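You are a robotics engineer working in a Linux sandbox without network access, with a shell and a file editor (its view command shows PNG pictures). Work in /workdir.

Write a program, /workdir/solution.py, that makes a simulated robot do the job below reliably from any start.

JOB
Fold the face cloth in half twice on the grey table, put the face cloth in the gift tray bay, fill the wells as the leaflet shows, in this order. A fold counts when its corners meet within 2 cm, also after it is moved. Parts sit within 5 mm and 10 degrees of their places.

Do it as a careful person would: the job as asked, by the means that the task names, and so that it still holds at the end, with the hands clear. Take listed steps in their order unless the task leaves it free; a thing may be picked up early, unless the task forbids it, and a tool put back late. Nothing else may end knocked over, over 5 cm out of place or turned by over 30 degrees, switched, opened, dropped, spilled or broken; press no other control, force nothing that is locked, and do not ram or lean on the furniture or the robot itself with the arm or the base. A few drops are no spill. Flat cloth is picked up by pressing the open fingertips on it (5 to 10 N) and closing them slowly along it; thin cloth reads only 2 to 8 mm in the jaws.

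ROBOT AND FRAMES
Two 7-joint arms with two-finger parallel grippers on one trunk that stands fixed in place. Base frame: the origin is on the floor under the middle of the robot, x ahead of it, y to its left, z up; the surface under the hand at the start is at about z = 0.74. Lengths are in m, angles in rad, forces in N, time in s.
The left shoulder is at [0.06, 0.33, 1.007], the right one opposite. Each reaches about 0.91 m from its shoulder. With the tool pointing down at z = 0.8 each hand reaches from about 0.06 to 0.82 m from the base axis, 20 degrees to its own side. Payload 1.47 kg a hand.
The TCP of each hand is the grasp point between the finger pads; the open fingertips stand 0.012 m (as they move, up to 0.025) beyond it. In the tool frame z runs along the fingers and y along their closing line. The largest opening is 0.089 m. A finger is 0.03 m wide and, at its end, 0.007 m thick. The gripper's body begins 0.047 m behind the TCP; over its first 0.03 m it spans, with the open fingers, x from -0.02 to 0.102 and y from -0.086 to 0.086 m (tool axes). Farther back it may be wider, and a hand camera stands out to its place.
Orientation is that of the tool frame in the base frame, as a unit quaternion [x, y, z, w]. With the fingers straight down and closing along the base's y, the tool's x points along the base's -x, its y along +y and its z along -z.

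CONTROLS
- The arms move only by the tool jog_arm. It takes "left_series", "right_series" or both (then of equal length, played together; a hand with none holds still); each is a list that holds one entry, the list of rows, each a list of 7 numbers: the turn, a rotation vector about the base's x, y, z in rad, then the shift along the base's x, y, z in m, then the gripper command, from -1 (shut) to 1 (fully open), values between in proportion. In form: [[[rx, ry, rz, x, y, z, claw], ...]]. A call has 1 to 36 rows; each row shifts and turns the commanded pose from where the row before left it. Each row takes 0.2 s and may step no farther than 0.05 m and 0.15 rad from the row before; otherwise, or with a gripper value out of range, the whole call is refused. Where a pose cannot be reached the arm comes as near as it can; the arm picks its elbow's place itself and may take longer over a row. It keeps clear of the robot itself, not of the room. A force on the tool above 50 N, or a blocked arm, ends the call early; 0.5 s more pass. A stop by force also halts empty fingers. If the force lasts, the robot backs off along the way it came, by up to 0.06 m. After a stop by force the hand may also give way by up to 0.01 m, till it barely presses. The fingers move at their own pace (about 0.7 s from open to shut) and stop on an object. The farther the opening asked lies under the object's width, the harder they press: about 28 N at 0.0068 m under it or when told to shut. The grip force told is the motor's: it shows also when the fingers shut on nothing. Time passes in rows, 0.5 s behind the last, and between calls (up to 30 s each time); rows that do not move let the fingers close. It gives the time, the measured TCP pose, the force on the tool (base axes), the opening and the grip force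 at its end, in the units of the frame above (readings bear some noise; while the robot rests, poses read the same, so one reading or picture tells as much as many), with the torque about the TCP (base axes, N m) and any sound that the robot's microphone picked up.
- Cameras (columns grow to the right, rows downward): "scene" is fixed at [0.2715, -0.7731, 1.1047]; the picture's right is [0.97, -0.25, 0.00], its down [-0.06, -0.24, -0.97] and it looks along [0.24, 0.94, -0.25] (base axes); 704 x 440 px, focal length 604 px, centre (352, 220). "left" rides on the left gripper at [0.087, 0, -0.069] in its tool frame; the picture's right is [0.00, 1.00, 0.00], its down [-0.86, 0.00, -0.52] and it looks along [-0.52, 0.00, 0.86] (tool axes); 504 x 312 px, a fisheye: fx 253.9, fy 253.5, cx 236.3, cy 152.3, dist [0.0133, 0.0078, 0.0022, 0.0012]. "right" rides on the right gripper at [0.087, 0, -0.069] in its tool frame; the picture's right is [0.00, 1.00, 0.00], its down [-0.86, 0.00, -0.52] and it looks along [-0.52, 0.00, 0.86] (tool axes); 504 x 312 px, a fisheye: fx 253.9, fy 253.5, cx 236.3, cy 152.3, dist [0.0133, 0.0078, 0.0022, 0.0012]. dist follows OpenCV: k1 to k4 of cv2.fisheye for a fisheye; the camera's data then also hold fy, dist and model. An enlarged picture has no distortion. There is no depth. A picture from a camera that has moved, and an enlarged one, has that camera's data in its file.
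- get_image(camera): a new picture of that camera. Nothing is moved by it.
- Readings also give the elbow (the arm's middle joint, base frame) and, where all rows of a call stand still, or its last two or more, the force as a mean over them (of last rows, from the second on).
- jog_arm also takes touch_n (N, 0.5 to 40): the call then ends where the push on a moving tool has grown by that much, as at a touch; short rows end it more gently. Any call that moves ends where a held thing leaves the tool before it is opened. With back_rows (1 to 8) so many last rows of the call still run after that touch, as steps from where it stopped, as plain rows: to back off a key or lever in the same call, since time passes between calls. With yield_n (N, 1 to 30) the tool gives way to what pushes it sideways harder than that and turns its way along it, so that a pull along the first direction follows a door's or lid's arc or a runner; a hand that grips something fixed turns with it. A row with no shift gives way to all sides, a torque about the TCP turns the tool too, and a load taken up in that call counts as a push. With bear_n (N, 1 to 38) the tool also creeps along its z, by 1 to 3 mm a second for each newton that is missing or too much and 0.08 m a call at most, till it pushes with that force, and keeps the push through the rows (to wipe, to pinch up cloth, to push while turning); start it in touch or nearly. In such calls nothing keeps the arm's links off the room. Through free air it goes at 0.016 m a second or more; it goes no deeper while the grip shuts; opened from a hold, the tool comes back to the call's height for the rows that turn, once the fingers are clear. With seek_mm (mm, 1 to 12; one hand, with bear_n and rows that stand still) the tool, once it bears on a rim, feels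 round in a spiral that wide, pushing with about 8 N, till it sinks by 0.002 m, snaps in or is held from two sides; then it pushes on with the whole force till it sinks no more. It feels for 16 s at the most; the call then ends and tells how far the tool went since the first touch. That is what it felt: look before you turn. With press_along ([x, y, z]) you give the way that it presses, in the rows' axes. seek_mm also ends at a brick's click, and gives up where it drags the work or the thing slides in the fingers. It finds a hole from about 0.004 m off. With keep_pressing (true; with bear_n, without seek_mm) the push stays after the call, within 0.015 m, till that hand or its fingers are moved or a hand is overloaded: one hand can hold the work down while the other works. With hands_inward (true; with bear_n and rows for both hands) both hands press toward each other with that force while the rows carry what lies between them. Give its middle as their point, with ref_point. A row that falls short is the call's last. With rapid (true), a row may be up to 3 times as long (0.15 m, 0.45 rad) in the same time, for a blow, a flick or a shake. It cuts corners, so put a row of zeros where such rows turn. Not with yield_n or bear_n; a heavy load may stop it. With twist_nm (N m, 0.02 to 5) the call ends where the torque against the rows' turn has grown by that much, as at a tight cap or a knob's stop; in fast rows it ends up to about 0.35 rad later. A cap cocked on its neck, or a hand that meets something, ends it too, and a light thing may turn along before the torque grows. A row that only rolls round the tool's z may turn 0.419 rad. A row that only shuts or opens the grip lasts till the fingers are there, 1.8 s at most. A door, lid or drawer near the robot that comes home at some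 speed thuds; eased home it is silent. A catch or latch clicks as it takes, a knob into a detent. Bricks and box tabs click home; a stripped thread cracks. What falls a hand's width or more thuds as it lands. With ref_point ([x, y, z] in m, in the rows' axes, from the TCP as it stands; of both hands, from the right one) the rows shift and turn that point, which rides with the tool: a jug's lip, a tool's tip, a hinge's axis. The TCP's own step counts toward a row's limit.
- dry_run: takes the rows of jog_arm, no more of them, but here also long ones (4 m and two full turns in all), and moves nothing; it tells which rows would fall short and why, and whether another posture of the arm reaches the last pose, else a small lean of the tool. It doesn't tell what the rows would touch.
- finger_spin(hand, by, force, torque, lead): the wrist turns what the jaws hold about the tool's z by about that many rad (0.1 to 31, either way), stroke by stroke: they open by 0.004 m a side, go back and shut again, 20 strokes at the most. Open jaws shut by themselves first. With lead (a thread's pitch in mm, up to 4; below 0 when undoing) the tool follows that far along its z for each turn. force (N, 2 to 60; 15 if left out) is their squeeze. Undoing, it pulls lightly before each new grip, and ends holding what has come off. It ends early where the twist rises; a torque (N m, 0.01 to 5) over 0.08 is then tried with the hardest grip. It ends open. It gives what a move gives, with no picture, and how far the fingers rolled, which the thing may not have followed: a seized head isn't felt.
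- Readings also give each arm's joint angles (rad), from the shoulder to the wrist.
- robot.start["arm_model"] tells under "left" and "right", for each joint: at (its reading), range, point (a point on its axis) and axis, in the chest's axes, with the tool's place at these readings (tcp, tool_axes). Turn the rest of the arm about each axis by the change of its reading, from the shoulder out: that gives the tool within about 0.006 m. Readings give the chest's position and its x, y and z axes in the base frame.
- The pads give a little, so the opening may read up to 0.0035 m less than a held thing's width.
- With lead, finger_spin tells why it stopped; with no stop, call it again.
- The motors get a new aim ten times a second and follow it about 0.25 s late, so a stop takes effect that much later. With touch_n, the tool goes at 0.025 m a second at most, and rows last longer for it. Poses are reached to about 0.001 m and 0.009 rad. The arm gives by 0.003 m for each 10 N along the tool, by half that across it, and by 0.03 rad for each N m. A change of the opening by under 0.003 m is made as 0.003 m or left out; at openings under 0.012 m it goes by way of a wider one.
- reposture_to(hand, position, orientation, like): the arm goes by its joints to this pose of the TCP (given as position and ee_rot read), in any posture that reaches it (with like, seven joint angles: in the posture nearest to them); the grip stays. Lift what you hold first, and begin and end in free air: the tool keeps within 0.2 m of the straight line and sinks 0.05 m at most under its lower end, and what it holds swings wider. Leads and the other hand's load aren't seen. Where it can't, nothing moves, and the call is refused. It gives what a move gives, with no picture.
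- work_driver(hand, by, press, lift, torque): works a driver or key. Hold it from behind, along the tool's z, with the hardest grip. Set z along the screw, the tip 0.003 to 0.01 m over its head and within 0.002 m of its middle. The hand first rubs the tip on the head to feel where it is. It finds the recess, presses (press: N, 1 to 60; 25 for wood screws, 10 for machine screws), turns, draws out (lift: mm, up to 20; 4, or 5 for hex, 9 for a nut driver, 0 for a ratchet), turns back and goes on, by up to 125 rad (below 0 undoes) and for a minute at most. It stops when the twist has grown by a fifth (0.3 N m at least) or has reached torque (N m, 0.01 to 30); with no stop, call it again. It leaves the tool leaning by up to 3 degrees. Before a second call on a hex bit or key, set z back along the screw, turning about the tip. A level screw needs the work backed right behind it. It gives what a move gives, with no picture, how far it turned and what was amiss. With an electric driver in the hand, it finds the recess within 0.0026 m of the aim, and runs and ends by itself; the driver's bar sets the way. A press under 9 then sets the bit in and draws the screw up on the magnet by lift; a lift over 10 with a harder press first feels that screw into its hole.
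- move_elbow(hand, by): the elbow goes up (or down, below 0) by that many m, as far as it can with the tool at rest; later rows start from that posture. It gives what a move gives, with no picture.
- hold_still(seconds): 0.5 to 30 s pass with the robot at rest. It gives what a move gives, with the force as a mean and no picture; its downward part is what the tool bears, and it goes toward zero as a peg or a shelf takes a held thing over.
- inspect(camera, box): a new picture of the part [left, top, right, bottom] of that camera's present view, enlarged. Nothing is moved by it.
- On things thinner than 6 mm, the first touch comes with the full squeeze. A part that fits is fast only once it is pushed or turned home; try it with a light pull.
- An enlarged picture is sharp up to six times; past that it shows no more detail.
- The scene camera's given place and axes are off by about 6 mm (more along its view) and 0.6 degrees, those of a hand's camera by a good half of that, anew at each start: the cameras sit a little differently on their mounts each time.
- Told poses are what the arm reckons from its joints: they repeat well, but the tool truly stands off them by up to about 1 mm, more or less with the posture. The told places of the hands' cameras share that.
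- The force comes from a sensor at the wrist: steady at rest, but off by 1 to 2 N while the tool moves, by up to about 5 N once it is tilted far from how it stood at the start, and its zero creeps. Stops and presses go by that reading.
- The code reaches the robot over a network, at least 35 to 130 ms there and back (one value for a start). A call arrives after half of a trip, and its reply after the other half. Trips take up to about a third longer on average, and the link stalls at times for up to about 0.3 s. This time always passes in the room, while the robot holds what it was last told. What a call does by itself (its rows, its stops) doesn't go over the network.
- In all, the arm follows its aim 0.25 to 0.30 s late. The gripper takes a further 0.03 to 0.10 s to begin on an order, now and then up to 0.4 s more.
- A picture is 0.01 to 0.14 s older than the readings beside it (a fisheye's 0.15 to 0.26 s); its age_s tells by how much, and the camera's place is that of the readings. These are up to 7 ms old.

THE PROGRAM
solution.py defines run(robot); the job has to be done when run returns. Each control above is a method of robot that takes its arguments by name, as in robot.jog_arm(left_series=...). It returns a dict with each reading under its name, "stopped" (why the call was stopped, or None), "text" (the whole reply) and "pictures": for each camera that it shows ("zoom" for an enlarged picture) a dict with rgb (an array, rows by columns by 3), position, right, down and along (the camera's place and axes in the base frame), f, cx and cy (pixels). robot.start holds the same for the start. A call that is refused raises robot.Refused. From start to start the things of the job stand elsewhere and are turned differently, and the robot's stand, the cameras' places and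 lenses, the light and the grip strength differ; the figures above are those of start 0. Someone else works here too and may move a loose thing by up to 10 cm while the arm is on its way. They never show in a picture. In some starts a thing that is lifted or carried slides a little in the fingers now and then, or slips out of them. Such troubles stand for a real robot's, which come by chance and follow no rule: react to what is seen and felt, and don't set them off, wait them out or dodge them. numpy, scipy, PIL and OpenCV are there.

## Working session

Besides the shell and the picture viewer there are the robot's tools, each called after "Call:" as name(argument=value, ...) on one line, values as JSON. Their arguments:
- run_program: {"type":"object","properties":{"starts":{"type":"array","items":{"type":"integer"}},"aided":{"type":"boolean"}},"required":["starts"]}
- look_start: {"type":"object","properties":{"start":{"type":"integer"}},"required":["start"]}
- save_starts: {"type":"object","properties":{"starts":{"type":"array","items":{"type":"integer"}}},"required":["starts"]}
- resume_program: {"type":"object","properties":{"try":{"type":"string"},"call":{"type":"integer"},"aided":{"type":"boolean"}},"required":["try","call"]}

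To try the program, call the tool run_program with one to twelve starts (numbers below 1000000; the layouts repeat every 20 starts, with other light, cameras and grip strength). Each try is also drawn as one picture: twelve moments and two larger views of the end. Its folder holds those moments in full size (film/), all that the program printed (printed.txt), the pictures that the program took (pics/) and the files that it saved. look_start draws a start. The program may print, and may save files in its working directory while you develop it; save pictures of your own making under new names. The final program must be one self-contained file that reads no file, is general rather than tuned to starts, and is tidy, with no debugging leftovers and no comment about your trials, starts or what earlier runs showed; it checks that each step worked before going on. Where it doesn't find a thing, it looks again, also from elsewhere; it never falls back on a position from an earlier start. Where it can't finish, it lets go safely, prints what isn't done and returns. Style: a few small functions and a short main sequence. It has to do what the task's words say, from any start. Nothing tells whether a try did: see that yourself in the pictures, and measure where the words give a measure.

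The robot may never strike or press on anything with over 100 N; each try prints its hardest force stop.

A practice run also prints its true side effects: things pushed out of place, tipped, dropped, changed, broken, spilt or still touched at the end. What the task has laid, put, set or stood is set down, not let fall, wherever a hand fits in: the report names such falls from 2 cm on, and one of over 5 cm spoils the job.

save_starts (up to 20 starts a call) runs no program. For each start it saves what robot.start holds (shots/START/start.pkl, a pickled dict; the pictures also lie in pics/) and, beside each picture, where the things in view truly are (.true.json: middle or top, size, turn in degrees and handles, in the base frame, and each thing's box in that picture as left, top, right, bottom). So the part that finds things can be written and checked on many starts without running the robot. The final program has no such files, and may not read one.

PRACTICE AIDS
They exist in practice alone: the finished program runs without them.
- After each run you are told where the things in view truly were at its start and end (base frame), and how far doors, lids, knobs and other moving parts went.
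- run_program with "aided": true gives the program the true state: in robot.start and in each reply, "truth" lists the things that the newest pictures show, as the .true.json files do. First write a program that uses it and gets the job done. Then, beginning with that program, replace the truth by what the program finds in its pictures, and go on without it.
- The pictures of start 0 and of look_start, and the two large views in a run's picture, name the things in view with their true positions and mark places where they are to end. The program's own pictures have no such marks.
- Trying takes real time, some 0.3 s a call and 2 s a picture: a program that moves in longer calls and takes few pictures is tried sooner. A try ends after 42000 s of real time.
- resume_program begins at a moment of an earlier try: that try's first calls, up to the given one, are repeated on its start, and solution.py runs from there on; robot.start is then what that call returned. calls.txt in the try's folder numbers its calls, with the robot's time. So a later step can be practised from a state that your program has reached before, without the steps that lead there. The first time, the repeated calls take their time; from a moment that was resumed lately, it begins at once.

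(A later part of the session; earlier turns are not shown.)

```bash
cd /workdir && cat src/f_cloth.py && cat solution.py && cat dev.py
```

```text
# ---------------------------------------------------------------- seeing the cloth

SIDE = 0.275
Corner = namedtuple("Corner", "at inward index doubt")
Patch = namedtuple("Patch", "middle along length width fill")


def cloth_outline(picture, near, within, z=TABLE + 0.004):
    """The outline of the largest yellow patch: anticlockwise, a point for each mm. None if there is no large one."""
    xy = grid(near, within)
    red, green, blue = np.moveaxis(np.nan_to_num(colours(picture, xy, z)), 2, 0)
    yellow = (red - blue > 0.28 * (red + 10)) & (green - blue > 0.62 * (red - blue)) & (green - blue < 1.5 * (red - blue))
    mask = cv2.morphologyEx(yellow.astype(np.uint8), cv2.MORPH_CLOSE, np.ones((3, 3)))
    contour = max(cv2.findContours(mask, cv2.RETR_EXTERNAL, cv2.CHAIN_APPROX_NONE)[0], key=cv2.contourArea, default=None)
    if contour is None or cv2.contourArea(contour) < 3000:
        return None
    line = gaussian_filter1d(xy[contour[:, 0, 1], contour[:, 0, 0]], 1.5, axis=0, mode="wrap")
    line = line[::int(np.sign(cross(line, np.roll(line, -1, 0)).sum()))]
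    length = np.cumsum(dist(line, np.roll(line, 1, 0)))
    return np.transpose([np.interp(np.arange(0, length[-1], MM), length, c, period=length[-1]) for c in line.T])


def straight(points):
    """Middle, direction and roughness of a run of points."""
    middle = points.mean(0)
    _, spread, axes = np.linalg.svd(points - middle, full_matrices=False)
    return middle, axes[0] * np.sign(axes[0] @ (points[-1] - points[0])), spread[1] / np.sqrt(len(points))


def find_corners(outline):
    """The corners of an outline. The cloth's own are sharp and square with straight sides: they leave little doubt."""
    def opening(u, v):
        return np.degrees(np.arctan2(cross(u, v), (u * v).sum(-1))) % 360

    angles = opening(np.roll(outline, -18, 0) - outline, np.roll(outline, 18, 0) - outline)
    corners = []
    for index in np.flatnonzero((angles < 135) & (-angles == maximum_filter1d(-angles, 31, mode="wrap"))):
        (p, u, rough_u), (q, v, rough_v) = (straight(outline[(index + way * np.arange(6, 45)) % len(outline)]) for way in (1, -1))
        if 25 < opening(u, v) < 150:
            tip = p + u * cross(q - p, v) / cross(u, v)
            blunt = dist(outline, tip).min()
            doubt = abs(opening(u, v) - 90) / 15 + blunt / 0.004 + max(rough_u, rough_v) / MM
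            corners.append(Corner(tip if blunt < 0.006 else outline[index], heading(u + v), index, doubt))
    return corners


def corner_near(outline, xy, within):
    corners = [c for c in find_corners(outline) if dist(c.at, xy) < within] if outline is not None else []
    return min(corners, key=lambda c: c.doubt, default=None)


def corner_pair(outline):
    """Two of the cloth's own corners with their whole edge lying open, the cloth to the left of it; or None."""
    corners = [c for c in find_corners(outline) if c.doubt < 2.6]
    pairs = []
    for a, b in permutations(corners, 2):
        length, angle = (b.index - a.index) % len(outline) * MM, heading(b.at - a.at)
        askew = max(abs(wrap(a.inward - angle - 45)), abs(wrap(b.inward - angle - 135)))
        if 0.7 * SIDE < length < 1.15 * SIDE and dist(a.at, b.at) > 0.6 * SIDE and askew < 55:
            pairs.append((a.doubt + b.doubt + abs(wrap(angle - 80)) / 45 + abs(length - SIDE) / 0.04, a, b))
    return min(pairs, key=lambda pair: pair[0])[1:] if pairs else None


def as_patch(outline, along):
    """The rectangle that an outline fits, measured along the side that is nearest to a direction."""
    steps = np.roll(outline, -10, 0) - outline
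    angle = np.degrees(np.angle(np.sum((steps[:, 0] + 1j * steps[:, 1]) ** 4))) / 4
    angle += 90 * np.round(wrap(along - angle) / 90)
    axes = toward(np.array([angle, angle + 90]))
    low, high = np.percentile(outline @ axes.T, [6, 94], axis=0)
    area = cross(outline, np.roll(outline, -1, 0)).sum() / 2
    return Patch((low + high) / 2 @ axes, angle, *(high - low), area / np.prod(np.ptp(outline @ axes.T, axis=0)))


def look_at_cloth(scene, near):
    """The cloth's outline from straight above. It is looked for round `near`, then further afield."""
    arms = scene.arms
    arms.asked["left"] = OPEN
    for shift in ((0, 0), (0, 0.2), (0.15, 0), (0, -0.2)):
        spot = np.add(near, shift)
        for _ in range(2):
            picture = arms.look("left", at_height(spot, TABLE), outward("left", spot) / 2, 0.42, 0.28, 25, 5)
            outline = cloth_outline(picture, spot, 0.27)
            if outline is None or abs(outline - spot).max() < 0.22:
                break
            spot = (outline.min(0) + outline.max(0)) / 2
        if outline is not None:
            return outline
    raise Trouble("the face cloth was not found")


# ---------------------------------------------------------------- folding the cloth

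CORNER_INSET, CORNER_GAP = 0.02, 0.04
CORNER_LEAN = {"left": 0, "right": 30}
CORNER_BACK = {"left": (0.024, 0.007), "right": (0.046, 0.020)}
END_INSET, END_GAP, END_BACK = 0.028, 0.042, (0.072, 0.0045)
STACK_INSET, STACK_GAP, STACK_PLACE = 0.034, 0.086, (0.029, 0.032)


def fingers_at(xy, height, turn, opening=None):
    """The Via that puts the lowest edge of the fingertips over xy, at a height above the table."""
    low_edge = 0.012 * unit(turn[:2, 0]) * (turn[2, 0] > 0.15)
    return Via(tips_at(xy + low_edge, TABLE + height, turn, opening or 0.01), turn, opening)


def reaching(hand, xy, height, facing, lean=0):
    """A turn of the hand, leaning at least by `lean`, in which it reaches a place."""
    return tool(facing, max(lean, least_lean(hand, xy + 0.012 * toward(facing), TABLE + height, facing)))


def pinch(arms, hand, xy, turn, gap, force=7, top=0.012):
    """Presses the open fingertips on the cloth and closes them along it. Tells whether cloth is in the jaws."""
    arms.move({hand: [fingers_at(xy, top + 0.03, turn, gap), fingers_at(xy, top, turn, gap), Via()]})
    arms.move({hand: [fingers_at(xy, -0.01, turn, gap)]}, touch_n=5)
    arms.move({hand: [Via(), Via(opening=0.0), Via()]}, bear_n=force, press_along=[0, 0, -1])
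    return has_cloth(arms, hand)


def has_cloth(arms, hand):
    return arms.width(hand) > 0.0012


def release(arms, hands, gap):
    arms.move({hand: [Via(opening=gap), Via(), Via(arms.pose(hand)[0] + 0.09 * UP)] for hand in hands})


def drag(scene, outline, about, shift, twist):
    """Slides the cloth by its leading part, so that the point `about` moves by `shift` and the rest trails flat."""
    arms, contour = scene.arms, outline.astype(np.float32)
    spots = grid(outline.mean(0), 0.15)[::5, ::5].reshape(-1, 2)
    depth = np.array([cv2.pointPolygonTest(contour, tuple(spot), True) for spot in spots])
    start = spots[((spots - about) @ unit(shift) - 3 * np.maximum(0.035 - depth, 0)).argmax()]
    end = about + shift + dist(start, about) * toward(heading(start - about) + twist)
    end[0] = max(end[0], scene.edge + 0.04)
    facing = heading(end - start) % 180 - 90
    turn = reaching("left", start, 0, facing)
    arms.travel(left=fingers_at(start, 0.12, turn, 0.05))
    if pinch(arms, "left", start, turn, 0.05, top=0.04):
        arms.move({"left": [fingers_at(start + 0.1 * (end - start), 0.03, turn),
                            fingers_at(end, 0.025, reaching("left", end, 0, facing + twist))]}, step=0.035)
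    release(arms, ["left"], 0.05)
    return outline.mean(0) + end - start


def shake_out(scene, outline, start):
    """Hangs the cloth from its likeliest corner and trails it over the table, which brings other corners to light."""
    arms, middle = scene.arms, outline.mean(0)
    tip = outline[dist(outline, middle).argmax()]
    corners = [c for c in find_corners(outline) if c.at[0] > scene.edge + 0.01 and off_tray(scene.tray, c.at) > 0.03]
    corner = min(corners + [Corner(tip, heading(middle - tip), 0, 9)], key=lambda c: c.doubt)
    xy = corner.at + CORNER_INSET * toward(corner.inward)
    turn = reaching("left", xy, 0, corner.inward % 180 - 90)
    arms.travel(left=fingers_at(xy, 0.12, turn, CORNER_GAP))
    if pinch(arms, "left", xy, turn, CORNER_GAP, top=0.03):
        stations = (((-0.03, 0), 0.36), ((-0.02, 0.1), 0.27), ((0.01, 0.22), 0.13), ((0.04, 0.33), 0.015))
        way = [fingers_at(xy, 0.05, turn), fingers_at((xy + middle) / 2, 0.25, turn)]
        arms.move({"left": way + [fingers_at(start + shift, height, tool(-15)) for shift, height in stations]}, step=0.04)
    release(arms, ["left"], CORNER_GAP)
    return start + [0, 0.15]


def corner_turn(hand, xy, height, angle=90, lean=0):
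    """How a hand stands at its end of an edge that runs at `angle`: it closes along its corner's diagonal."""
    return reaching(hand, xy, height, angle - (135 if hand == "left" else 45), max(lean, CORNER_LEAN[hand]))


def corner_hold(hand, xy, height, angle=90, lean=0, opening=None):
    return fingers_at(xy, height, corner_turn(hand, xy, height, angle, lean), opening)


def can_take(scene, right, left):
    angle = heading(left.at - right.at)
    return (abs(wrap(angle - 85)) < 30 and off_tray(scene.tray, right.at) > 0.04 and
            all(corner.at[0] > scene.edge + 0.02 and
                facing_and_lean(corner_turn(hand, corner.at + CORNER_INSET * toward(corner.inward), 0, angle))[1] < 50
                for hand, corner in (("right", right), ("left", left))))


def take_corners(arms, right, left):
    """Pinches up a corner with each hand, after a close look at it. Tells whether both are held."""
    corners, angle = {"right": right, "left": left}, heading(left.at - right.at)
    arms.travel(**{hand: corner_hold(hand, c.at, 0.14, angle, opening=CORNER_GAP) for hand, c in corners.items()})
    arms.move({hand: [corner_hold(hand, c.at + CORNER_INSET * toward(c.inward), 0.055, angle, opening=CORNER_GAP), Via()]
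               for hand, c in corners.items()})
    for hand, corner in corners.items():
        picture = arms.picture(hand, at_height(corner.at, TABLE), 0.08)
        corner = corner_near(cloth_outline(picture, corner.at, 0.1), corner.at, 0.02)
        if corner is None:
            return False
        xy = corner.at + CORNER_INSET * toward(corner.inward)
        if not pinch(arms, hand, xy, corner_turn(hand, xy, 0, angle), CORNER_GAP):
            return False
    return True


def first_fold(scene, start):
    """Hangs the cloth from two corners, lays its lower half on the table from `start` toward the robot and brings
    the held corners down on the lower ones. Tells whether all of that went through."""
    arms, span = scene.arms, 0.75 * SIDE

    def along(*stations, lean=0):
        return {hand: [corner_hold(hand, start + [x, span * (hand == "left")], height, lean=lean) for x, height in stations]
                for hand in SHOULDER}

    def held():
        return all(has_cloth(arms, hand) for hand in SHOULDER)

    rise = {hand: [Via(arms.pose(hand)[0] + 0.03 * UP)] + way for hand, way in along((0, 0.15), (0.03, 0.29)).items()}
    if arms.move(rise, step=0.04) or not held():
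        return False
    before = arms.pose("left")[0]
    taut = arms.move({"left": [Via(before + [0, 0.07, 0])]}, touch_n=2)
    span += arms.pose("left")[0][1] - before[1] - 0.005
    if not taut or not held() or arms.move(along((0.04, 0.255), (-0.04, 0.21), (-0.11, 0.15), (-0.185, 0.085)), step=0.03):
        return False
    if arms.move(along((-0.14, 0.095), (-0.11, 0.09), (-0.11, 0.09), lean=15), step=0.03) or not held():
        return False
    lower = {}
    for hand in SHOULDER:
        xy = start + [0.015, span + 0.014 if hand == "left" else -0.014]
        corner = corner_near(cloth_outline(arms.picture(hand, at_height(xy, TABLE), 0.1), xy, 0.1), xy, 0.05)
        if corner is None:
            return False
        lower[hand] = corner.at
    angle = heading(lower["left"] - lower["right"])
    ahead = toward(angle - 90)
    goal = {hand: lower[hand] - back * ahead + inward * toward(angle) * (1 if hand == "right" else -1)
            for hand, (back, inward) in CORNER_BACK.items()}
    slack = span - dist(*goal.values())
    goal = {hand: xy + min(slack + 0.006, 0) / 2 * toward(angle) * (1 if hand == "left" else -1) for hand, xy in goal.items()}
    stopped = arms.move({hand: [corner_hold(hand, goal[hand] - back * ahead, height, angle)
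                                for back, height in ((0.025, 0.06), (0.005, 0.03), (0, 0.012))] for hand in goal}, step=0.025)
    return not stopped and held()


def second_fold(scene, strip):
    """Pinches the strip's right end in its middle and turns it over onto the left end."""
    arms, ahead, turn = scene.arms, toward(strip.along), tool(strip.along - 90)
    start = strip.middle - ahead * (strip.length / 2 - END_INSET)
    end = strip.middle + ahead * (strip.length / 2 - END_BACK[0]) + END_BACK[1] * toward(strip.along - 90)
    arms.travel(left=fingers_at(start, 0.1, turn, END_GAP))
    done = pinch(arms, "left", start, turn, END_GAP)
    if done:
        arc = [fingers_at(start + (end - start) * (2 * s + 1 - np.cos(np.pi * s)) / 4,
                          0.008 + 0.08 * np.sin(np.pi * s) + 0.02 * s, turn) for s in np.arange(1, 11) / 10]
        done = not arms.move({"left": arc}, step=0.035) and has_cloth(arms, "left")
    tcp = arms.pose("left")[0]
    way = [Via(tcp + at_height(shift * ahead, 0), None, opening)  # the rear finger stays: it would drag the end back
           for shift, opening in ((0.009, None), (0.018, 0.027), (0.027, 0.045), (0.027, 0.06))]
    arms.move({"left": way + [Via(), Via(way[-1].tcp + 0.06 * UP)]}, step=0.02)
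    return done


def spread_fingers(arms, away):
    """Presses the pinch down and opens it with one finger staying put, so that the layers under that one can't shift."""
    tcp, width = arms.pose("left")[0], arms.width("left")
    way = [Via(tcp + at_height((gap - width) / 2 * away, 0), None, gap) for gap in np.linspace(0.026, STACK_GAP, 7)]
    arms.move({"left": [Via(), *way, Via()]}, bear_n=4, press_along=[0, 0, -1])
    arms.move({"left": [Via(arms.pose("left")[0] + 0.06 * UP)]})


def into_bay(scene, square):
    """Takes all four layers behind their corners, which holds these together, and lays the cloth in the bay."""
    arms, diagonal = scene.arms, toward(square.along - 45)
    corner = square.middle + (toward(square.along) * square.length + toward(square.along - 90) * square.width) / 2
    start = corner - diagonal * (STACK_INSET + STACK_GAP / 2)
    end, ahead = on_tray(scene.tray, np.add(BAY_MIDDLE, STACK_PLACE)), toward(scene.tray[2] + 45)
    lean = least_lean("left", end - 0.06 * ahead + 0.012 * toward(scene.tray[2] - 45), TABLE + 0.12, scene.tray[2] - 45)
    turn, there = tool(square.along - 135, lean), tool(scene.tray[2] - 45, lean)
    arms.reposture("left", fingers_at(start, 0.22, turn, STACK_GAP))
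    if not pinch(arms, "left", start, turn, STACK_GAP, 8, 0.03):
        return False
    way = [fingers_at(start - back * diagonal, height, turn) for back, height in ((0, 0.04), (0.02, 0.1), (0.03, 0.15))]
    way += [fingers_at(end + [-0.03, 0.16], 0.15, there), fingers_at(end - 0.05 * ahead, 0.14, there)]
    arms.move({"left": way}, step=0.03)
    for part in LAY:
        arms.move({"left": [fingers_at(end + s * ahead, h, Rotation.from_rotvec(np.radians(r) * at_height(toward(scene.tray[2] - 45), 0)).as_matrix() @ there) for s, h, r in part]}, step=0.025)
    arms.move({"left": [fingers_at(end, -0.005, there)]}, touch_n=4)
    spread_fingers(arms, -ahead)
    return True


def fold_cloth(scene):
    arms = scene.arms
    start = np.array([scene.edge + 0.145, scene.tray[1] + 0.355])
    clear_room(scene, start[1] - 0.12)
    arms.travel(right=REST["right"]._replace(opening=OPEN))
    near = start + [0.06, 0.04]
    for _ in range(6):
        outline = look_at_cloth(scene, near)
        pair = corner_pair(outline)
        if pair and can_take(scene, *pair):
            done = take_corners(arms, *pair) and first_fold(scene, start)
            if not done:
                arms.move({hand: [Via(at_height(arms.pose(hand)[0][:2], TABLE + 0.07))] for hand in SHOULDER}, step=0.03)
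            release(arms, SHOULDER, CORNER_GAP + 0.01)
            arms.travel(right=REST["right"], left=Via())
            near = start + [-0.05, 0.12]
            if done:
                break
        elif pair:
            twist = np.clip(wrap(80 - heading(pair[1].at - pair[0].at)), -45, 45)
            near = drag(scene, outline, pair[0].at, start + [-0.01, -0.015] - pair[0].at, twist)
        else:
            near = shake_out(scene, outline, start)
    else:
        raise Trouble("the first fold")
    finish(scene, near)


import sys; sys.path.insert(0,'/workdir')
import prog as P, dev
from dev import *
from prog import *
P1=(.034,[[(-.04,.11,0),(-.005,.075,0),(.02,.054,0)],[(.012,.04,0),(0,.028,0)]])
P2=(.034,[[(-.04,.11,10),(-.005,.075,25),(.012,.052,25)],[(.006,.038,25),(0,.028,15)],[(0,.026,0)]])
P3=(.026,P1[1])
P4=(.034,[[(-.035,.11,0),(.005,.075,0),(.032,.052,0)],[(.025,.038,0),(.012,.03,0),(0,.026,0)]])
V={3:P1,5:P2,1:P3,8:P4,11:P1,19:P2,7:P3,10:P4,12:P1,16:P2,6:P3,9:P4}
def run(robot):
    spy=Spy(robot); s=start_no(); keep_pictures(P,spy); watch_cloth(P,spy); watch_parts(P,spy)
    trace(P,spy,'can_take take_corners first_fold shake_out as_patch',args=False)
    v=V[s%20]; log('variant P%d'%([P1,P2,P3,P4].index(v)+1)); P.STACK_INSET,P.LAY=v
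    if v is P3: P.STACK_PLACE=(.034,.037)
    P.REST['right']=Via((0.47,-0.45,1.12),tool(-10,10))
    def finish(scene,near):
        arms=scene.arms
        def look(near):
            o=look_at_cloth(scene,near); p=P.as_patch(o,90); log('   pic',spy.n,cstr(spy,spy.O)); return p
        def close(p):
            c=p.middle+(toward(p.along)*p.length+toward(p.along-90)*p.width)/2
            arms.look('left',at_height(c-.02,.76),-20,0.2,0.09,30,0)
        strip=look(near)
        second_fold(scene,strip)
        square=look(strip.middle); close(square); spy.on=True
        into_bay(scene,square); spy.on=False
        p=look(on_tray(scene.tray,BAY_MIDDLE)); log('bay off',np.round((p.middle-on_tray(scene.tray,BAY_MIDDLE))*1000)); close(p); zoom(P,spy,at_height(p.middle,.76))
    P.finish=finish
    arms=P.Arms(spy); scene=P.Scene(arms)
    P.fold_cloth(scene)
"""logging wrappers for development"""
import os,time,pickle,functools,numpy as np
np.set_printoptions(suppress=True,linewidth=200,precision=4)
def log(*a):
    with open('log.txt','a') as f: print(*a,file=f)
def start_no(): return int(os.getcwd().split('start')[-1].split('_')[0])
class Spy:
    def __init__(s,r): s._r=r; s.start=r.start; s.Refused=r.Refused; s.t=0; s.n=0; s.truth=r.start.get('truth'); s.known={}; s.shots=[]
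    def true(s,name): return [t for t in s.truth or [] if name in t['name']]
    def __getattr__(s,n):
        def f(**k):
            t=time.time(); r=getattr(s._r,n)(**k); s.t=r.get('time',s.t); s.n+=1
            if 'truth' in r and r['pictures']: s.truth=r['truth']
            keep=[l for l in r['text'].split('\n') if not any(x in l for x in('chest','elbow','joint','torque','ee_rot')) or 'reach' in l or 'stop' in l]
            with open('texts.txt','a') as g: print(s.n,n,'real %.1f'%(time.time()-t),{a:(len(b[0]) if 'series' in a else b) for a,b in k.items()},' | '.join(keep),file=g)
            for l in r['text'].split('\n'):
                if 'out of reach' in l: log('   !!',s.n,l[:170])
            return r
        return f
def fmt(x):
    if isinstance(x,np.ndarray): return str(np.round(x,4)) if x.size<13 else 'arr'
    if isinstance(x,(tuple,list)): return '('+','.join(fmt(y) for y in x[:12])+')'
    if isinstance(x,float): return '%.4f'%x
    if isinstance(x,dict): return 'dict'
    return str(x) if isinstance(x,(str,int,bool,np.bool_,type(None))) else '.'
def trace(P,spy,names,args=True):
    for n in names.split():
        def w(f,n=n):
            @functools.wraps(f)
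            def g(*a,**k):
                r=f(*a,**k); log('%d t=%.1f'%(spy.n,spy.t),n,fmt([x for x in a if fmt(x) not in('.','dict')]) if args else '','->',fmt(r)); return r
            return g
        setattr(P,n,w(getattr(P,n)))
def keep_pictures(P,spy):
    f=P.Arms.picture
    def g(self,hand,point,radius):
        p=f(self,hand,point,radius); q=dict(p,rgb=np.clip(p['rgb'],0,400).astype(np.float16),point=np.array(point))
        pickle.dump((q,spy.truth,{k:v for k,v in self.now.items() if k not in('pictures','truth','text')}),open('pic_%03d.pkl'%spy.n,'wb')); return p
    P.Arms.picture=g
def cloth_truth(spy):
    t=spy.true('face cloth'); return np.array(t[0]['own_corners']) if t else None
def cstr(spy,O):
    c=cloth_truth(spy)
    if c is None: return 'none'
    c=np.rint((c-[*O,.74])*1000).astype(int); t=spy.true('face cloth')[0]
    d=c[:,None]-c[None]; sp=np.linalg.norm(d[...,:2],axis=2).max()
    if sp<90:
        m=np.rint(c[:,:2].mean(0)).astype(int)
        return 'at %d,%d: '%tuple(m)+' '.join('%d,%d,%d'%tuple(q-[*m,0]) for q in c)+' SPREAD %d/%d open %.2f top %d'%(sp,np.linalg.norm(d,axis=2).max(),t['lies_open'],(t['top_z']-.74)*1000)
    return ' '.join('%d,%d,%d'%tuple(q) for q in c)+' open %.2f top %d'%(t['lies_open'],(t['top_z']-.74)*1000)
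def watch_cloth(P,spy):
    """truth of the corners at each picture, and a scene picture after each move with cloth in a hand"""
    import cv2
    O=np.array([t for t in spy.start['truth'] if t['name']=='grey table'][0]['top'][:2]); spy.O=O; spy.on=False; spy.both=False
    f=P.Arms.picture
    def g(self,hand,point,radius):
        p=f(self,hand,point,radius)
        if spy.on: log('   pic',spy.n,hand,cstr(spy,O))
        return p
    P.Arms.picture=g
    m=P.Arms.move
    def h(self,ways,*a,**k):
        r=m(self,ways,*a,**k)
        if spy.on and any(self.asked[x]==0 for x in ways) and (len(ways)==1 or spy.both):
            w=' '.join('%s w%.1f tip%s'%(x[0],self.width(x)*1000,np.rint((self.pose(x)[0]+self.pose(x)[1][:,2]*.0245-[*O,.74])*1000).astype(int)) for x in ways)
            zoom(P,spy,self.pose(list(ways)[0])[0])
            log('   mv',spy.n,'t%.1f'%spy.t,w,'|',cstr(spy,O),'STOP' if r else '')
        return r
    P.Arms.move=h
def watch_parts(P,spy):
    """true place of the held part against the program's idea, just before it goes in"""
    f=P.insert
    def g(arms,foot,xy,turn):
        spy.get_image(camera='right'); b=P.foot_place(arms,foot)
        c=[t for t in spy.truth if any(k in t['name'] for k in('guest','vial','balm'))]
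        if c:
            t=min(c,key=lambda t:np.linalg.norm(np.array(t['centre'])-b-[0,0,.02]))
            log('   held',t['name'],np.round((np.array(t['centre'])-[0,0,t['size'][2]/2]-b)*1000,1),'tilt',t['tilt'])
        t0=spy.t; r=f(arms,foot,xy,turn); log('%d t=%.1f insert %s took %.1f foot z %.1f'%(spy.n,spy.t,r,spy.t-t0,(P.foot_place(arms,foot)[2]-.744)*1000)); return r
    P.insert=g

def zoom(P,spy,p,half=0.13):
    import cv2
    c=spy.start['pictures']['scene']; c=dict(c,axes=P.camera_axes(c),position=np.array(c['position']))
    p=np.array([p[0],p[1],(p[2]+.74)/2]); uv=P.pixels(c,p); h=c['f']*half/np.linalg.norm(p-c['position'])
    H,W=c['rgb'].shape[:2]; box=np.clip([uv[0]-h,uv[1]-.75*h,uv[0]+h,uv[1]+.75*h],0,[W,H,W,H])
    try: im=spy.inspect(camera='scene',box=[int(v) for v in box])['pictures']['zoom']['rgb']
    except Exception: im=spy.get_image(camera='scene')['pictures']['scene']['rgb']
    cv2.imwrite('sc_%03d.jpg'%spy.n,im[:,:,::-1])
```

```bash
cd /workdir && cat src/c_see.py src/d_scene.py
```

```text
# ---------------------------------------------------------------- pictures

def camera_axes(picture):
    return np.array([picture["right"], picture["down"], picture["along"]], float).T


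def colour_cast(rgb):
    """The tint that a camera gives to grey things, from a wide view of the mostly grey room."""
    rgb = rgb[(rgb.min(2) > 40) & (rgb.max(2) < 240)].astype(np.float32)
    tint = rgb / rgb.mean(1, keepdims=True)
    cast = np.median(tint, 0)
    for _ in range(3):
        cast = np.median(tint[dist(tint, cast) < 0.12], 0)
    return cast


def without_cast(rgb, cast):
    return np.minimum(cv2.GaussianBlur(rgb.astype(np.float32), (0, 0), 1.0) / cast, 255 / cast.max())


def without_fingers(picture, tcp, turn, opening):
    """The picture with nan where the hand's own fingers are."""
    hidden = np.zeros(picture["rgb"].shape[:2], np.uint8)
    for side in (-1, 1):
        finger = [[x, side * (opening / 2 + y), tip_length(opening) - back] for x in (-0.02, 0.02)
                  for back, y in ((-0.004, -0.004), (-0.004, 0.012), (0.06, -0.004), (0.06, 0.04))]
        cv2.fillConvexPoly(hidden, cv2.convexHull(pixels(picture, tcp + finger @ turn.T).astype(np.int32)), 1)
    return dict(picture, rgb=np.where(hidden[..., None], np.float32("nan"), picture["rgb"]))


def remounted(picture, error):
    """The picture with its camera shifted and turned on the mount by `error`."""
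    body = picture["body"]
    return dict(picture, position=picture["position"] + body @ error[:3],
                axes=Rotation.from_rotvec(body @ error[3:]).as_matrix() @ picture["axes"])


def pixels(picture, points):
    seen = (points - picture["position"]) @ picture["axes"]
    return picture["f"] * seen[..., :2] / np.maximum(seen[..., 2:], 1e-4) + [picture["cx"], picture["cy"]]


def places(picture, uv, z):
    rays = at_height((uv - [picture["cx"], picture["cy"]]) / picture["f"], 1.0) @ picture["axes"].T
    return (picture["position"] + rays * (z - picture["position"][2]) / rays[..., 2:])[..., :2]


def colours(picture, xy, z):
    """The colours seen at a sheet of points at height z; nan outside the picture."""
    uv = pixels(picture, at_height(xy, z)).astype(np.float32)
    return cv2.remap(picture["rgb"], uv[..., 0], uv[..., 1], cv2.INTER_LINEAR, borderValue=(np.nan,) * 3)


def grid(middle, half):
    low, high = np.subtract(middle, half), np.add(middle, half)
    return np.stack(np.meshgrid(*(np.arange(a, b, MM) for a, b in zip(low, high)), indexing="ij"), -1)


def roundness(pictures, xy, z, radius):
    """For each point of a grid, how well (up to 1) the pictures show a level circle round it at height z."""
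    total, count = 0, 0
    for picture in pictures:
        dx, dy = np.gradient(colours(picture, xy, z), axis=(0, 1))
        edge = ((dx + 1j * dy) ** 2).sum(2)
        count, edge = count + np.isfinite(edge), np.nan_to_num(edge)
        total = total + edge / (abs(edge) + 60)
    edge = total / np.maximum(count, min(2, len(pictures)))
    span = np.arange(-int(radius / MM) - 4, int(radius / MM) + 5)
    offset = span[:, None] + 1j * span
    ring = np.exp(-0.5 * ((abs(offset) - radius / MM) / 1.1) ** 2)
    ring = ring / ring.sum() * np.exp(2j * np.angle(offset))
    return cv2.filter2D(edge.real, -1, ring.real) + cv2.filter2D(edge.imag, -1, ring.imag)


def tints(pictures, xy, z):
    """Hue, saturation and brightness that each picture shows at a grid of points at height z."""
    seen = [colours(picture, xy, z) for picture in pictures]
    return [(np.isfinite(rgb[..., 0]), *cv2.split(cv2.cvtColor(np.nan_to_num(rgb), cv2.COLOR_RGB2HSV))) for rgb in seen]


def share(sheets, radius, test):
    """For each point of the grid, the share of a ring round it whose tints pass a test."""
    passed = sum(shown & test(*hsv) for shown, *hsv in sheets) / np.maximum(sum(shown for shown, *_ in sheets), min(2, len(sheets)))
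    span = np.arange(-20, 21)
    ring = np.exp(-0.5 * (abs(span[:, None] + 1j * span) - radius / MM) ** 2)
    return cv2.filter2D(passed, -1, ring / ring.sum())


def peaks(score, xy, least):
    top = (score >= cv2.dilate(score, np.ones((25, 25)))) & (score > least)
    return xy[top][np.argsort(-score[top])]


def circle(picture, middle, z, radius):
    """The exact middle of a level circle near `middle`, from where the colour round it ends; or None."""
    rays = toward(np.arange(0, 360, 6.0))
    radii = np.arange(radius + 4 * MM, radius - 4 * MM, -0.2 * MM)
    terms = np.c_[rays, np.ones(len(rays))]
    for _ in range(3):
        seen = np.log(colours(picture, middle + rays[:, None] * radii[:, None], z) + 10)
        if np.isnan(seen).any():
            return None
        change = dist(seen, seen[:, :5].mean(1, keepdims=True))
        edge = radii[(change > np.minimum(0.5 * change.max(1, keepdims=True), 0.3)).argmax(1)]
        kept = np.ones(len(rays), bool)
        for _ in range(4):
            fit = np.linalg.lstsq(terms[kept], edge[kept], rcond=None)[0]
            miss = abs(terms @ fit - edge)
            kept = miss < max(0.5 * MM, 2 * np.median(miss))
        middle = middle + fit[:2]
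    return middle if np.median(miss) < 0.2 * MM + 0.03 * radius and abs(fit[2] - radius) < 2 * MM else None


# ---------------------------------------------------------------- tray, table and parts

Part = namedtuple("Part", "kind at")
CLOSE = 0.2  # parts and wells are sighted from the same distance, so that what is left of the camera's error cancels


def well_circle(well, filled):
    """Height and radius of the circle that a well shows: its rim, or the top of its part."""
    return (FLOOR + well.shape.height, well.shape.top) if filled else (FOAM, well.shape.width / 2 + 0.7 * MM)


def find_tray(picture, near, within, filled=()):
    """The tray's (x, y, angle) from the pattern of its wells, or None. Given a rough angle, half of them will do."""
    xy = grid(near[:2], within + 0.12)
    circles = [well_circle(well, well in filled) for well in WELLS]
    scores = {c: roundness([picture], xy, *c) for c in set(circles)}
    lenient = {c: cv2.dilate(score, np.ones((3, 3))) for c, score in scores.items()}
    local = np.array([well.at for well in WELLS])
    angles = np.arange(0, 360, 1.5) if len(near) == 2 else near[2] + np.arange(-30, 31, 1.0)
    needed = 10 if len(near) == 2 else 5
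    best, tray = 0, None
    for anchor in (1, 4):
        offsets = local - local[anchor]
        turned = offsets[:, :1, None] * toward(angles) + offsets[:, 1:, None] * toward(angles + 90)
        for start in peaks(scores[circles[anchor]], xy, 0.25)[:20]:
            cells = np.clip(np.rint((start + turned - xy[0, 0]) / MM).astype(int), 0, np.array(xy.shape[:2]) - 1)
            seen = np.array([lenient[c][cell[:, 0], cell[:, 1]] for c, cell in zip(circles, cells)])
            fits = seen.mean(0) * ((seen > 0.3).sum(0) >= needed)
            angle = angles[fits.argmax()]
            origin = on_tray(np.r_[start, angle], -local[anchor])
            if fits.max() > best and abs(origin - near[:2]).max() < within:
                best, tray = fits.max(), np.r_[origin, wrap(angle)]
    return tray


def search_tray(arms, filled=()):
    for spot in ((0.62, -0.1), (0.55, 0.1), (0.55, -0.35), (0.7, -0.2), (0.4, -0.1)):
        picture = arms.look("right", at_height(spot, FOAM), 0, 0.42, 0.28, lean=30, slant=10)
        tray = find_tray(picture, spot, 0.22, filled)
        if tray is not None:
            return tray
    raise Trouble("the gift tray was not found")


def calibrate(arms, pictures, tray):
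    """Finds how each camera really sits on its mount, from the wells' rims seen from several sides."""
    sightings = []
    for picture in pictures:
        seen = find_tray(picture, tray, 0.025)
        for well in WELLS if seen is not None else []:
            middle = circle(picture, on_tray(seen, well.at), *well_circle(well, False))
            if middle is not None:
                sightings.append((picture, well.at, pixels(picture, at_height(middle, FOAM))))

    def misfit(x):
        error = {"left": x[:6], "right": x[6:12]}
        misses = [pixels(remounted(p, error[p["hand"]]), at_height(on_tray(x[12:15], at), FOAM + x[15])) - uv
                  for p, at, uv in sightings]
        return np.r_[np.ravel(misses) / 0.5, x[:12] / np.tile([0.003] * 3 + [0.005] * 3, 2), x[15] / (0.5 * MM)]

    x = np.r_[np.zeros(12), tray, 0]
    for loss in ("soft_l1", "cauchy"):
        x = least_squares(misfit, x, loss=loss, f_scale=2, x_scale="jac").x
    arms.mount = {"left": x[:6], "right": x[6:12]}
    return x[12:15]


def front_edge(pictures, tray, nearest):
    """The x of the table's front edge: the straight border just before the nearest part that all pictures agree on."""
    xy = grid((nearest - 0.04, tray[1] + 0.15), (0.04, 0.25))
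    steps = [abs(np.gradient(np.log(colours(p, xy, TABLE).mean(2) + 10), axis=0)) for p in pictures]
    strength = np.ma.median(np.ma.median(np.ma.masked_invalid(steps), axis=2), axis=0).filled(0)
    return xy[gaussian_filter1d(strength, 1.5).argmax(), 0, 0]


def is_brown(hue, saturation, brightness):
    return (abs(wrap(hue - 15)) < 18) & (saturation > 0.3) & (brightness < 180)


def find_parts(pictures, xy, least=0.42):
    """The upright parts within a grid, the clearest first: round tops of the right colour, or a vial's brown shoulder."""
    soap, balm = (roundness(pictures, xy, TABLE + shape.height, shape.top) for shape in (SOAP, BALM))
    sides = tints(pictures, xy, TABLE + 0.018)
    scores = {kind: soap * (share(sides, 0.016, lambda h, s, v: (abs(wrap(h - hue)) < 12) & (s > 0.3)) > 0.4)
              for kind, hue in SOAP_HUES.items()}
    tops = tints(pictures, xy, TABLE + 0.066)
    scores["balm"] = balm * (share(tops, 0.005, lambda h, s, v: (s < 0.2) & (v > 120)) > 0.75)
    shoulders = tints(pictures, xy, TABLE + 0.044)
    on, beside = (share(shoulders, radius, is_brown) for radius in (0.0105, 0.018))
    scores["vial"] = (1.5 * on - beside) * share(tops, 0.005, lambda h, s, v: (s < 0.25) | (v < 50))
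    found = [(score[tuple(np.rint((at - xy[0, 0]) / MM).astype(int))] + (kind != "balm"), Part(kind, at))
             for kind, score in scores.items() for at in peaks(score, xy, least)]
    parts = []
    for _, part in sorted(found, key=lambda item: -item[0]):
        if all(dist(part.at, p.at) > (SHAPES[part.kind].width + SHAPES[p.kind].width) / 2 - 3 * MM for p in parts):
            parts.append(part)
    return parts


class Scene:
    """What is known of the table: the tray, the front edge, the loose parts and the wells filled so far."""

    def __init__(self, arms):
        self.arms, self.filled = arms, []
        arms.travel(left=REST["left"]._replace(opening=OPEN), right=Via(arms.pose("right")[0] + 0.03 * UP, None, OPEN))
        self.tray = search_tray(arms)
        pictures = self.overview()
        wells = at_height(on_tray(self.tray, (0, -0.02)), FOAM)
        close = [arms.look("right", wells, facing, CLOSE, 0.13) for facing in (90, 0, -90)]
        arms.travel(right=REST["right"])
        between = at_height(self.tray[:2] + [-0.08, 0.1], FOAM)
        pictures += [arms.look("left", between, facing, 0.42, 0.28, 35, 15) for facing in (-90, -10)]
        arms.travel(left=REST["left"])
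        self.tray = calibrate(arms, pictures + close, self.tray)
        pictures = [remounted(picture, arms.mount[picture["hand"]]) for picture in pictures]
        self.note_parts(pictures)
        self.edge = front_edge(pictures, self.tray, min([part.at[0] for part in self.parts] + [self.tray[0] - 0.2]))

    def overview(self):
        """Three pictures of the table before the tray, from different sides."""
        views = (((-0.17, 0.20), 0, 22, 5), ((-0.17, 0.08), 170, 8, -20), ((-0.16, 0.02), 80, 22, 5))
        return [self.arms.look("right", at_height(self.tray[:2] + shift, TABLE), facing, 0.4, 0.28, lean, slant)
                for shift, facing, lean, slant in views]

    def note_parts(self, pictures):
        wanted = [well.kind for well in WELLS if well not in self.filled]
        self.parts = []
        for part in find_parts(pictures, grid(self.tray[:2] + [-0.13, 0.17], (0.2, 0.38))):
            if part.kind in wanted and off_tray(self.tray, part.at) > 0:
                wanted.remove(part.kind)
                self.parts.append(part)

    def standing(self, but=None):
        """Place, radius and top of each part, loose or in its well."""
        parts = [(p.at, SHAPES[p.kind], TABLE) for p in self.parts if p is not but]
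        parts += [(on_tray(self.tray, well.at), well.shape, FLOOR) for well in self.filled]
        return [(at, shape.width / 2, ground + shape.height) for at, shape, ground in parts]
```

```bash
cd /workdir && cat src/e_parts.py src/z_main.py; cat lg.sh; cat t17.py t18.py mont.py; sh lg.sh 019 50 48 49
```

```text
# ---------------------------------------------------------------- moving the parts

def hand_points(shape, turn, opening):
    """Points on the fingers and on the rim of the part between them, from the middle of the part's foot."""
    tips = (shape.height - shape.grip + 0.015 * turn[2, 0]) * UP
    fingers = [[x, side * (opening / 2 + out * (0.007 + 0.45 * up)), -up]
               for x in (-0.015, 0, 0.015) for side in (-1, 1) for out in (0, 1) for up in np.arange(0, 0.07, 0.015)]
    return tips + fingers @ turn.T, at_height(shape.width / 2 * toward(np.arange(0, 360, 30.0)), 0)


def best_facing(scene, part, lean, opening):
    """The facing that reaches a part and leaves the fingers most room beside the other parts and the tray."""
    def merit(facing):
        turn = tool(facing, lean)
        points = at_height(part.at, TABLE) + hand_points(SHAPES[part.kind], turn, opening)[0]
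        gaps = [np.maximum(off_tray(scene.tray, points[:, :2]), points[:, 2] - WALL)]
        gaps += [np.maximum(dist(points[:, :2], at) - radius, points[:, 2] - top) for at, radius, top in scene.standing(part)]
        reached = in_reach("right", tips_at(part.at, TABLE + SHAPES[part.kind].height, turn), turn)
        return reached + min(np.min(gaps), 0.012) - 3e-5 * abs(facing)
    return max(range(-70, 121, 10), key=merit)


def sight_part(scene, part, facing):
    """Where a part stands exactly, seen from straight above; None if it is not there."""
    shape = SHAPES[part.kind]
    top = TABLE + shape.height
    picture = scene.arms.look("right", at_height(part.at, top), facing, CLOSE, 0.06)
    xy = grid(part.at, 0.045)
    if shape is SOAP:
        seen = peaks(roundness([picture], xy, top, shape.top), xy, 0.3)
    else:
        seen = [p.at for p in find_parts([picture], xy, 0.3) if p.kind == part.kind]
    for at in seen:
        if dist(at, part.at) < 0.012:
            exact = circle(picture, at, top - 0.012 * (shape is VIAL), shape.width / 2 - 0.7 * MM * (shape is SOAP))
            return at if exact is None else exact
    return None


def holds(arms, shape):
    return 0.6 * shape.width < arms.width("right") < shape.width + 0.004


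def pick(scene, part, lean):
    """Takes a part with the right hand. Gives the place of its foot in the tool frame, or None."""
    arms, shape = scene.arms, SHAPES[part.kind]
    opening = arms.asked["right"] = shape.width + 0.014
    facing = best_facing(scene, part, lean, opening)
    turn = tool(facing, lean)
    at = sight_part(scene, part, facing)
    if at is None:
        return None
    grasp = tips_at(at + 0.006 * turn[2, 0] * toward(facing), TABLE + shape.height - shape.grip, turn, shape.width)
    above = Via(at_height(grasp[:2], TABLE + 0.115), turn)
    arms.move({"right": [above, Via(grasp + (shape.grip + 0.006) * UP), Via()]})
    if not arms.move({"right": [Via(grasp, turn)]}, touch_n=4):
        arms.move({"right": [Via(grasp, turn, 0.0), Via()]})
        if holds(arms, shape):
            scene.parts = [p for p in scene.parts if p is not part]
            tcp, turn = arms.pose("right")
            return (at_height(at, TABLE) - tcp) @ turn * [1, 0, 1]
    arms.move({"right": [Via(opening=opening), above]})
    return None


def foot_at(foot, xy, z, turn):
    return Via(at_height(xy, z) - turn @ foot, turn)


def foot_place(arms, foot):
    tcp, turn = arms.pose("right")
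    return tcp + turn @ foot


def low_route(scene, shape, start, end, turns):
    """The places of a carried part's foot, one for each of the hand's turns, on the lowest way past all else."""
    points = np.array([np.vstack(hand_points(shape, turn, shape.width)) for turn in turns])
    share = np.linspace(0, 1, len(turns))[:, None]
    routes = []
    for bend in np.arange(-0.1, 0.11, 0.02):
        for skew in (0.6, 1, 1.7):
            line = start + share * (end - start) + bend * np.sin(np.pi * share ** skew) * toward(heading(end - start) + 90)
            xy = line[:, None] + points[..., :2]
            tops = [np.where(off_tray(scene.tray, xy) < 0.008, WALL, TABLE - 0.004)]
            tops += [np.where(dist(xy, at) < radius + 0.008, top, 0) for at, radius, top in scene.standing()]
            z = maximum_filter1d((np.max(tops, 0) - points[..., 2]).max(1), 3) + 0.01
            cost = dist(line[1:], line[:-1]) @ (z[1:] - TABLE + 0.02) + (line[1:-1, 0] < scene.edge + 0.05).sum() * MM
            routes.append((cost, np.c_[line, z]))
    return min(routes, key=lambda route: route[0])[1]


def carry(scene, shape, foot, xy, turn):
    """Brings the held part low over xy, where a slip does least harm. Tells whether it is still held."""
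    arms = scene.arms
    start = foot_place(arms, foot)[:2]
    count = 5 + int(dist(start, xy) / 0.022)
    turns = [tool(*angles) for angles in np.linspace(facing_and_lean(arms.pose("right")[1]), facing_and_lean(turn), count)]
    way = [foot_at(foot, place[:2], place[2], t) for place, t in zip(low_route(scene, shape, start, xy, turns), turns)]
    return not arms.move({"right": [way[0], *way, Via()]}, step=0.035) and holds(arms, shape)


def let_go(arms, shape):
    tcp, _ = arms.pose("right")
    arms.move({"right": [Via(opening=shape.width + 0.007), Via(), Via(at_height(tcp[:2], TABLE + 0.12))]})


def set_down(scene, kind, foot, xy):
    """Stands the held part on the table. Tells whether it got there."""
    arms, shape = scene.arms, SHAPES[kind]
    turn = arms.pose("right")[1]
    arrived = carry(scene, shape, foot, xy, turn)
    if arrived:
        arms.move({"right": [foot_at(foot, xy, TABLE - 0.006, turn)]}, touch_n=3)
        scene.parts.append(Part(kind, xy))
    let_go(arms, shape)
    return arrived


def free_spot(scene, near, below_y=np.inf):
    """A roomy place on the table before the tray, and not far from `near`."""
    xy = grid((scene.edge + 0.1, scene.tray[1] + 0.08), (0.07, 0.16))[::4, ::4].reshape(-1, 2)
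    room = [dist(xy, at) - radius for at, radius, _ in scene.standing()]
    room += [off_tray(scene.tray, xy), below_y - xy[:, 1] + 0.045]
    return xy[(np.minimum(np.min(room, 0), 0.045) - 0.03 * dist(xy, near)).argmax()]


def sight_well(scene, well, facing):
    """Where an empty well lies exactly, after bringing the tray's place up to date; None if it is not seen there."""
    picture = scene.arms.look("right", at_height(on_tray(scene.tray, well.at), FOAM), facing, CLOSE, 0.13)
    tray = find_tray(picture, scene.tray, 0.025, scene.filled)
    if tray is None:
        return None
    scene.tray = tray
    return circle(picture, on_tray(tray, well.at), *well_circle(well, False))


def insert(arms, foot, xy, turn):
    """Lowers the held part into a well, feeling for it if it meets the rim. Tells whether it is in."""
    arms.move({"right": [foot_at(foot, xy, FOAM + 0.01, turn), Via()]}, step=0.02)
    miss = xy - foot_place(arms, foot)[:2]
    tcp, turn = arms.pose("right")
    over = tcp + at_height(miss, -0.002)
    arms.move({"right": [Via(over, turn), Via(over - (FOAM + 0.01 - FLOOR) * UP)]}, touch_n=3)
    if foot_place(arms, foot)[2] > FLOOR + 0.007:
        arms.move({"right": [Via()] * 3}, bear_n=6, seek_mm=5, press_along=[0, 0, -1])
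    return foot_place(arms, foot)[2] < FLOOR + 0.007


def fill(scene, well):
    """One attempt to bring a part into its well. Tells whether it is in."""
    arms, facing = scene.arms, (scene.tray[2] + 90) % 180 - 90
    parts = [p for p in scene.parts if p.kind == well.kind]
    xy = sight_well(scene, well, facing) if parts else None
    if xy is None:
        return False
    part = min(parts, key=lambda p: dist(p.at, xy))
    lean = max(least_lean("right", xy, FLOOR + 0.03, facing),
               least_lean("right", part.at, TABLE + 0.03, outward("right", part.at)))
    foot = pick(scene, part, lean)
    if foot is None:
        return False
    arrived = carry(scene, well.shape, foot, xy, tool(facing, lean))
    if arrived and not insert(arms, foot, xy, tool(facing, lean)):
        set_down(scene, well.kind, foot, free_spot(scene, xy))
        return False
    let_go(arms, well.shape)
    return arrived


def fill_wells(scene):
    for well in WELLS:
        for _ in range(2):
            if fill(scene, well):
                scene.filled.append(well)
                break
            scene.arms.asked["right"] = OPEN
            scene.tray = search_tray(scene.arms, scene.filled)
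            scene.note_parts(scene.overview())
        else:
            print("not done: the well of a", well.kind)


def clear_room(scene, below_y):
    """Moves the parts that would stand in the way of the folding further to the right."""
    for _ in range(8):
        in_way = [p for p in scene.parts if p.at[1] > below_y + 0.06 * (SHAPES[p.kind] is SOAP)]
        if not in_way:
            return
        part = min(in_way, key=lambda p: p.at[1])
        foot = pick(scene, part, least_lean("right", part.at, TABLE + 0.03, outward("right", part.at)))
        if foot is None or not set_down(scene, part.kind, foot, free_spot(scene, part.at, below_y - 0.01)):
            scene.arms.asked["right"] = OPEN
            scene.note_parts(scene.overview())
def run(robot):
    arms = Arms(robot)
    scene = Scene(arms)
    fill_wells(scene)
r=$1; shift; for s in "$@"; do echo "== $s $(head -1 runs/${r}_start$s/log.txt | cut -c9-)"; sed -n '/first_fold  -> True/,$p' runs/${r}_start$s/log.txt | grep -v "can_take\|take_corners\|as_patch\|!!\|first_fold" | sed 's/^ *//; s/open //; s/SPREAD/S/; s/ t[0-9.]* l / /; s/ left / /; s/ 0\.[0-9]* top / ^/; s/  */ /g' ; done
"""t17.py cols half files: top view round the true cloth, with true corners"""
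import sys,glob,cv2
from t8h import *
ims=[]; cols=int(sys.argv[1]); half=float(sys.argv[2])
for f in sys.argv[3:]:
    p,t,now=load(f); c=[x for x in t if x['name']=='face cloth'][0]
    m=np.array(c['centre'][:2]); S=300; k=S/2/half
    xy=m+np.stack(np.meshgrid(np.linspace(half,-half,S),np.linspace(half,-half,S),indexing='ij'),-1)
    im=np.nan_to_num(P.colours(p,xy,.755)); im=np.clip(im*200/np.percentile(im[...,0],90),0,255).astype(np.uint8)[:,:,::-1].copy()
    for i,q in enumerate(c['own_corners']):
        q=P.places(p,P.pixels(p,np.array(q)),.755); px=(int(S/2-(q[1]-m[1])*k),int(S/2-(q[0]-m[0])*k))
        cv2.circle(im,px,2,(255,0,0),-1); cv2.putText(im,str(i),px,0,.4,(255,0,0),1)
    cv2.putText(im,f[9:].replace('start','').replace('/pic','')[:-4],(5,15),0,.5,(255,0,255),1); ims.append(im)
from mont import montage
cv2.imwrite('v/a.png',montage(ims,cols,300))
import glob,re,sys
from t8h import *
rows=[]
for d in sorted(sum([glob.glob('runs/%s_*'%r) for r in sys.argv[1:]],[])):
    L=open(d+'/log.txt').read(); m=re.search(r'(\d+) t=[\d.]+ first_fold\s+-> True',L)
    if not m: continue
    n=int(m.group(1)); s=int(d.split('start')[1]); O=table(s)
    line=[l for l in open(d+'/texts.txt') if int(l.split()[0])<=n and 'jog_arm' in l][-1]
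    g=lambda k:np.array(eval(re.search(k+r': (\[.*?\]|[\d.]+)',line).group(1)))
    pics=sorted(glob.glob(d+'/pic_*.pkl')); after=[f for f in pics if int(f[-7:-4])>n][0]; before=[f for f in pics if int(f[-7:-4])<n][-1]
    C=lambda f:np.array([x for x in pickle.load(open(f,'rb'))[1] if x['name']=='face cloth'][0]['own_corners'])
    c=C(after); b=C(before); now=pickle.load(open(before,'rb'))[2]
    a=P.heading(c[0]-c[1]); R=np.array([P.toward(a-90),P.toward(a)]); out=[]
    for h,B,T in(('right',1,2),('left',0,3)):
        t=Rot.from_quat(now[h+'_ee_rot']).as_matrix(); lean=P.facing_and_lean(t)[1]
        tcp=g(h+'_position'); tip=np.array(now[h+'_position'])+t[:,2]*.0245
        out.append('%s lean %2d tcp-B %4d %4d  hang %s  T-B %3d %3d z%2d w%.1f'%(h[0],lean,*(R@(tcp[:2]-b[B,:2])*1000),'%3d %3d %3d'%tuple((b[T]-tip)*1000),*(R@(c[T,:2]-c[B,:2])*1000),(c[T,2]-.74)*1000,g(h+'_width')*1000))
    print(d[5:].replace('_start',' ').ljust(7),' | '.join(out),'a%d'%a)
import sys,cv2,numpy as np
def montage(ims,cols=3,h=400):
    ims=[cv2.resize(i,(int(i.shape[1]*h/i.shape[0]),h),interpolation=cv2.INTER_AREA) for i in ims]
    rows=[np.hstack(ims[i:i+cols]) for i in range(0,len(ims),cols)]
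    W=max(r.shape[1] for r in rows)
    return np.vstack([np.pad(r,((0,0),(0,W-r.shape[1]),(0,0))) for r in rows])
if __name__=='__main__':
    cols,h=int(sys.argv[1]),int(sys.argv[2]); ims=[]
    for f in sys.argv[3:]:
        im=cv2.imread(f); cv2.putText(im,f.split('/')[-1][:-4],(5,20),0,0.6,(0,0,255),2); ims.append(im)
    cv2.imwrite('/workdir/v/a.png',montage(ims,cols,h))
== 50 P4
pic 69 -228,268,4 -219,-7,3 -227,1,10 -245,270,8 ^20
pic 77 -226,254,4 -192,84,3 -235,231,22 -243,256,8 ^33
mv 84 w11.9 tip[-246 199 13] | -211,271,4 -160,121,27 -254,215,27 -236,234,23 ^39 
mv 86 w10.8 tip[ -92 -223 137] | -65,-43,13 -6,-288,89 -101,-209,152 -87,-188,149 ^160 
mv 88 w10.8 tip[ -31 -166 52] | -64,-41,4 13,-279,33 -40,-151,66 -23,-126,55 ^74 
mv 90 w10.8 tip[ -55 -188 27] | -71,-48,7 3,-284,37 -64,-173,41 -41,-156,26 ^55 
mv 92 w10.8 tip[ -54 -189 22] | -74,-50,6 2,-279,42 -63,-174,37 -41,-157,22 ^55 STOP
pic 96 -104,-91,7 -39,-331,34 -76,-188,25 -72,-178,13 ^56
bay off [-27. -9.]
== 48 P4
pic 61 -221,258,3 -211,-20,3 -203,-5,4 -224,263,14 ^21
pic 69 at -218,243: 2,-2,3 -4,-4,24 3,3,22 -1,4,14 S 9/21 ^41
mv 76 w18.0 tip[-262 200 13] | at -240,218: 1,-3,2 -3,-3,14 4,4,11 0,4,4 S 9/12 ^47 
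mv 78 w17.5 tip[ -89 -223 138] | at -73,-209: -6,-9,104 2,1,127 5,4,115 -2,5,107 S 17/26 ^171 
mv 80 w17.5 tip[ -32 -167 54] | at -16,-153: -6,-10,20 3,1,44 6,4,31 -2,4,23 S 18/27 ^86 
mv 82 w17.3 tip[ -52 -188 29] | at -31,-169: -2,-4,6 -2,-4,24 4,2,16 -1,7,11 S 11/18 ^65 
mv 84 w17.3 tip[ -53 -189 26] | at -32,-169: -1,-4,6 -2,-5,22 4,2,16 -1,7,11 S 12/16 ^63 STOP
pic 88 at -25,-134: -2,-4,7 1,-4,26 3,4,21 -1,5,15 S 9/19 ^55
bay off [28. 28.]
== 49 P4
pic 69 -227,250,3 -207,-27,3 -194,-12,3 -227,255,15 ^21
pic 77 at -220,236: -3,-1,3 -4,-4,26 7,3,25 -2,4,14 S 13/24 ^42
mv 84 w18.3 tip[-257 193 13] | at -244,210: -4,-4,1 -1,-2,9 8,3,6 -3,1,3 S 13/14 ^47 
mv 86 w17.7 tip[ -91 -225 136] | at -80,-212: -9,-7,111 0,0,129 8,5,117 -1,4,113 S 20/21 ^171 
mv 88 w17.7 tip[ -31 -167 52] | at -21,-154: -8,-8,26 1,0,44 9,5,32 -1,4,28 S 21/22 ^85 
mv 90 w17.7 tip[ -53 -189 28] | at -40,-174: -5,-4,8 -2,-2,22 7,4,14 0,4,10 S 14/15 ^62 
mv 92 w17.7 tip[ -52 -190 26] | at -40,-174: -7,-5,7 -1,-3,20 7,4,11 -1,3,7 S 16/17 ^60 STOP
pic 96 at -26,-134: -5,-2,7 1,-8,26 4,4,21 -2,4,15 S 12/20 ^50
bay off [22. 26.]
```

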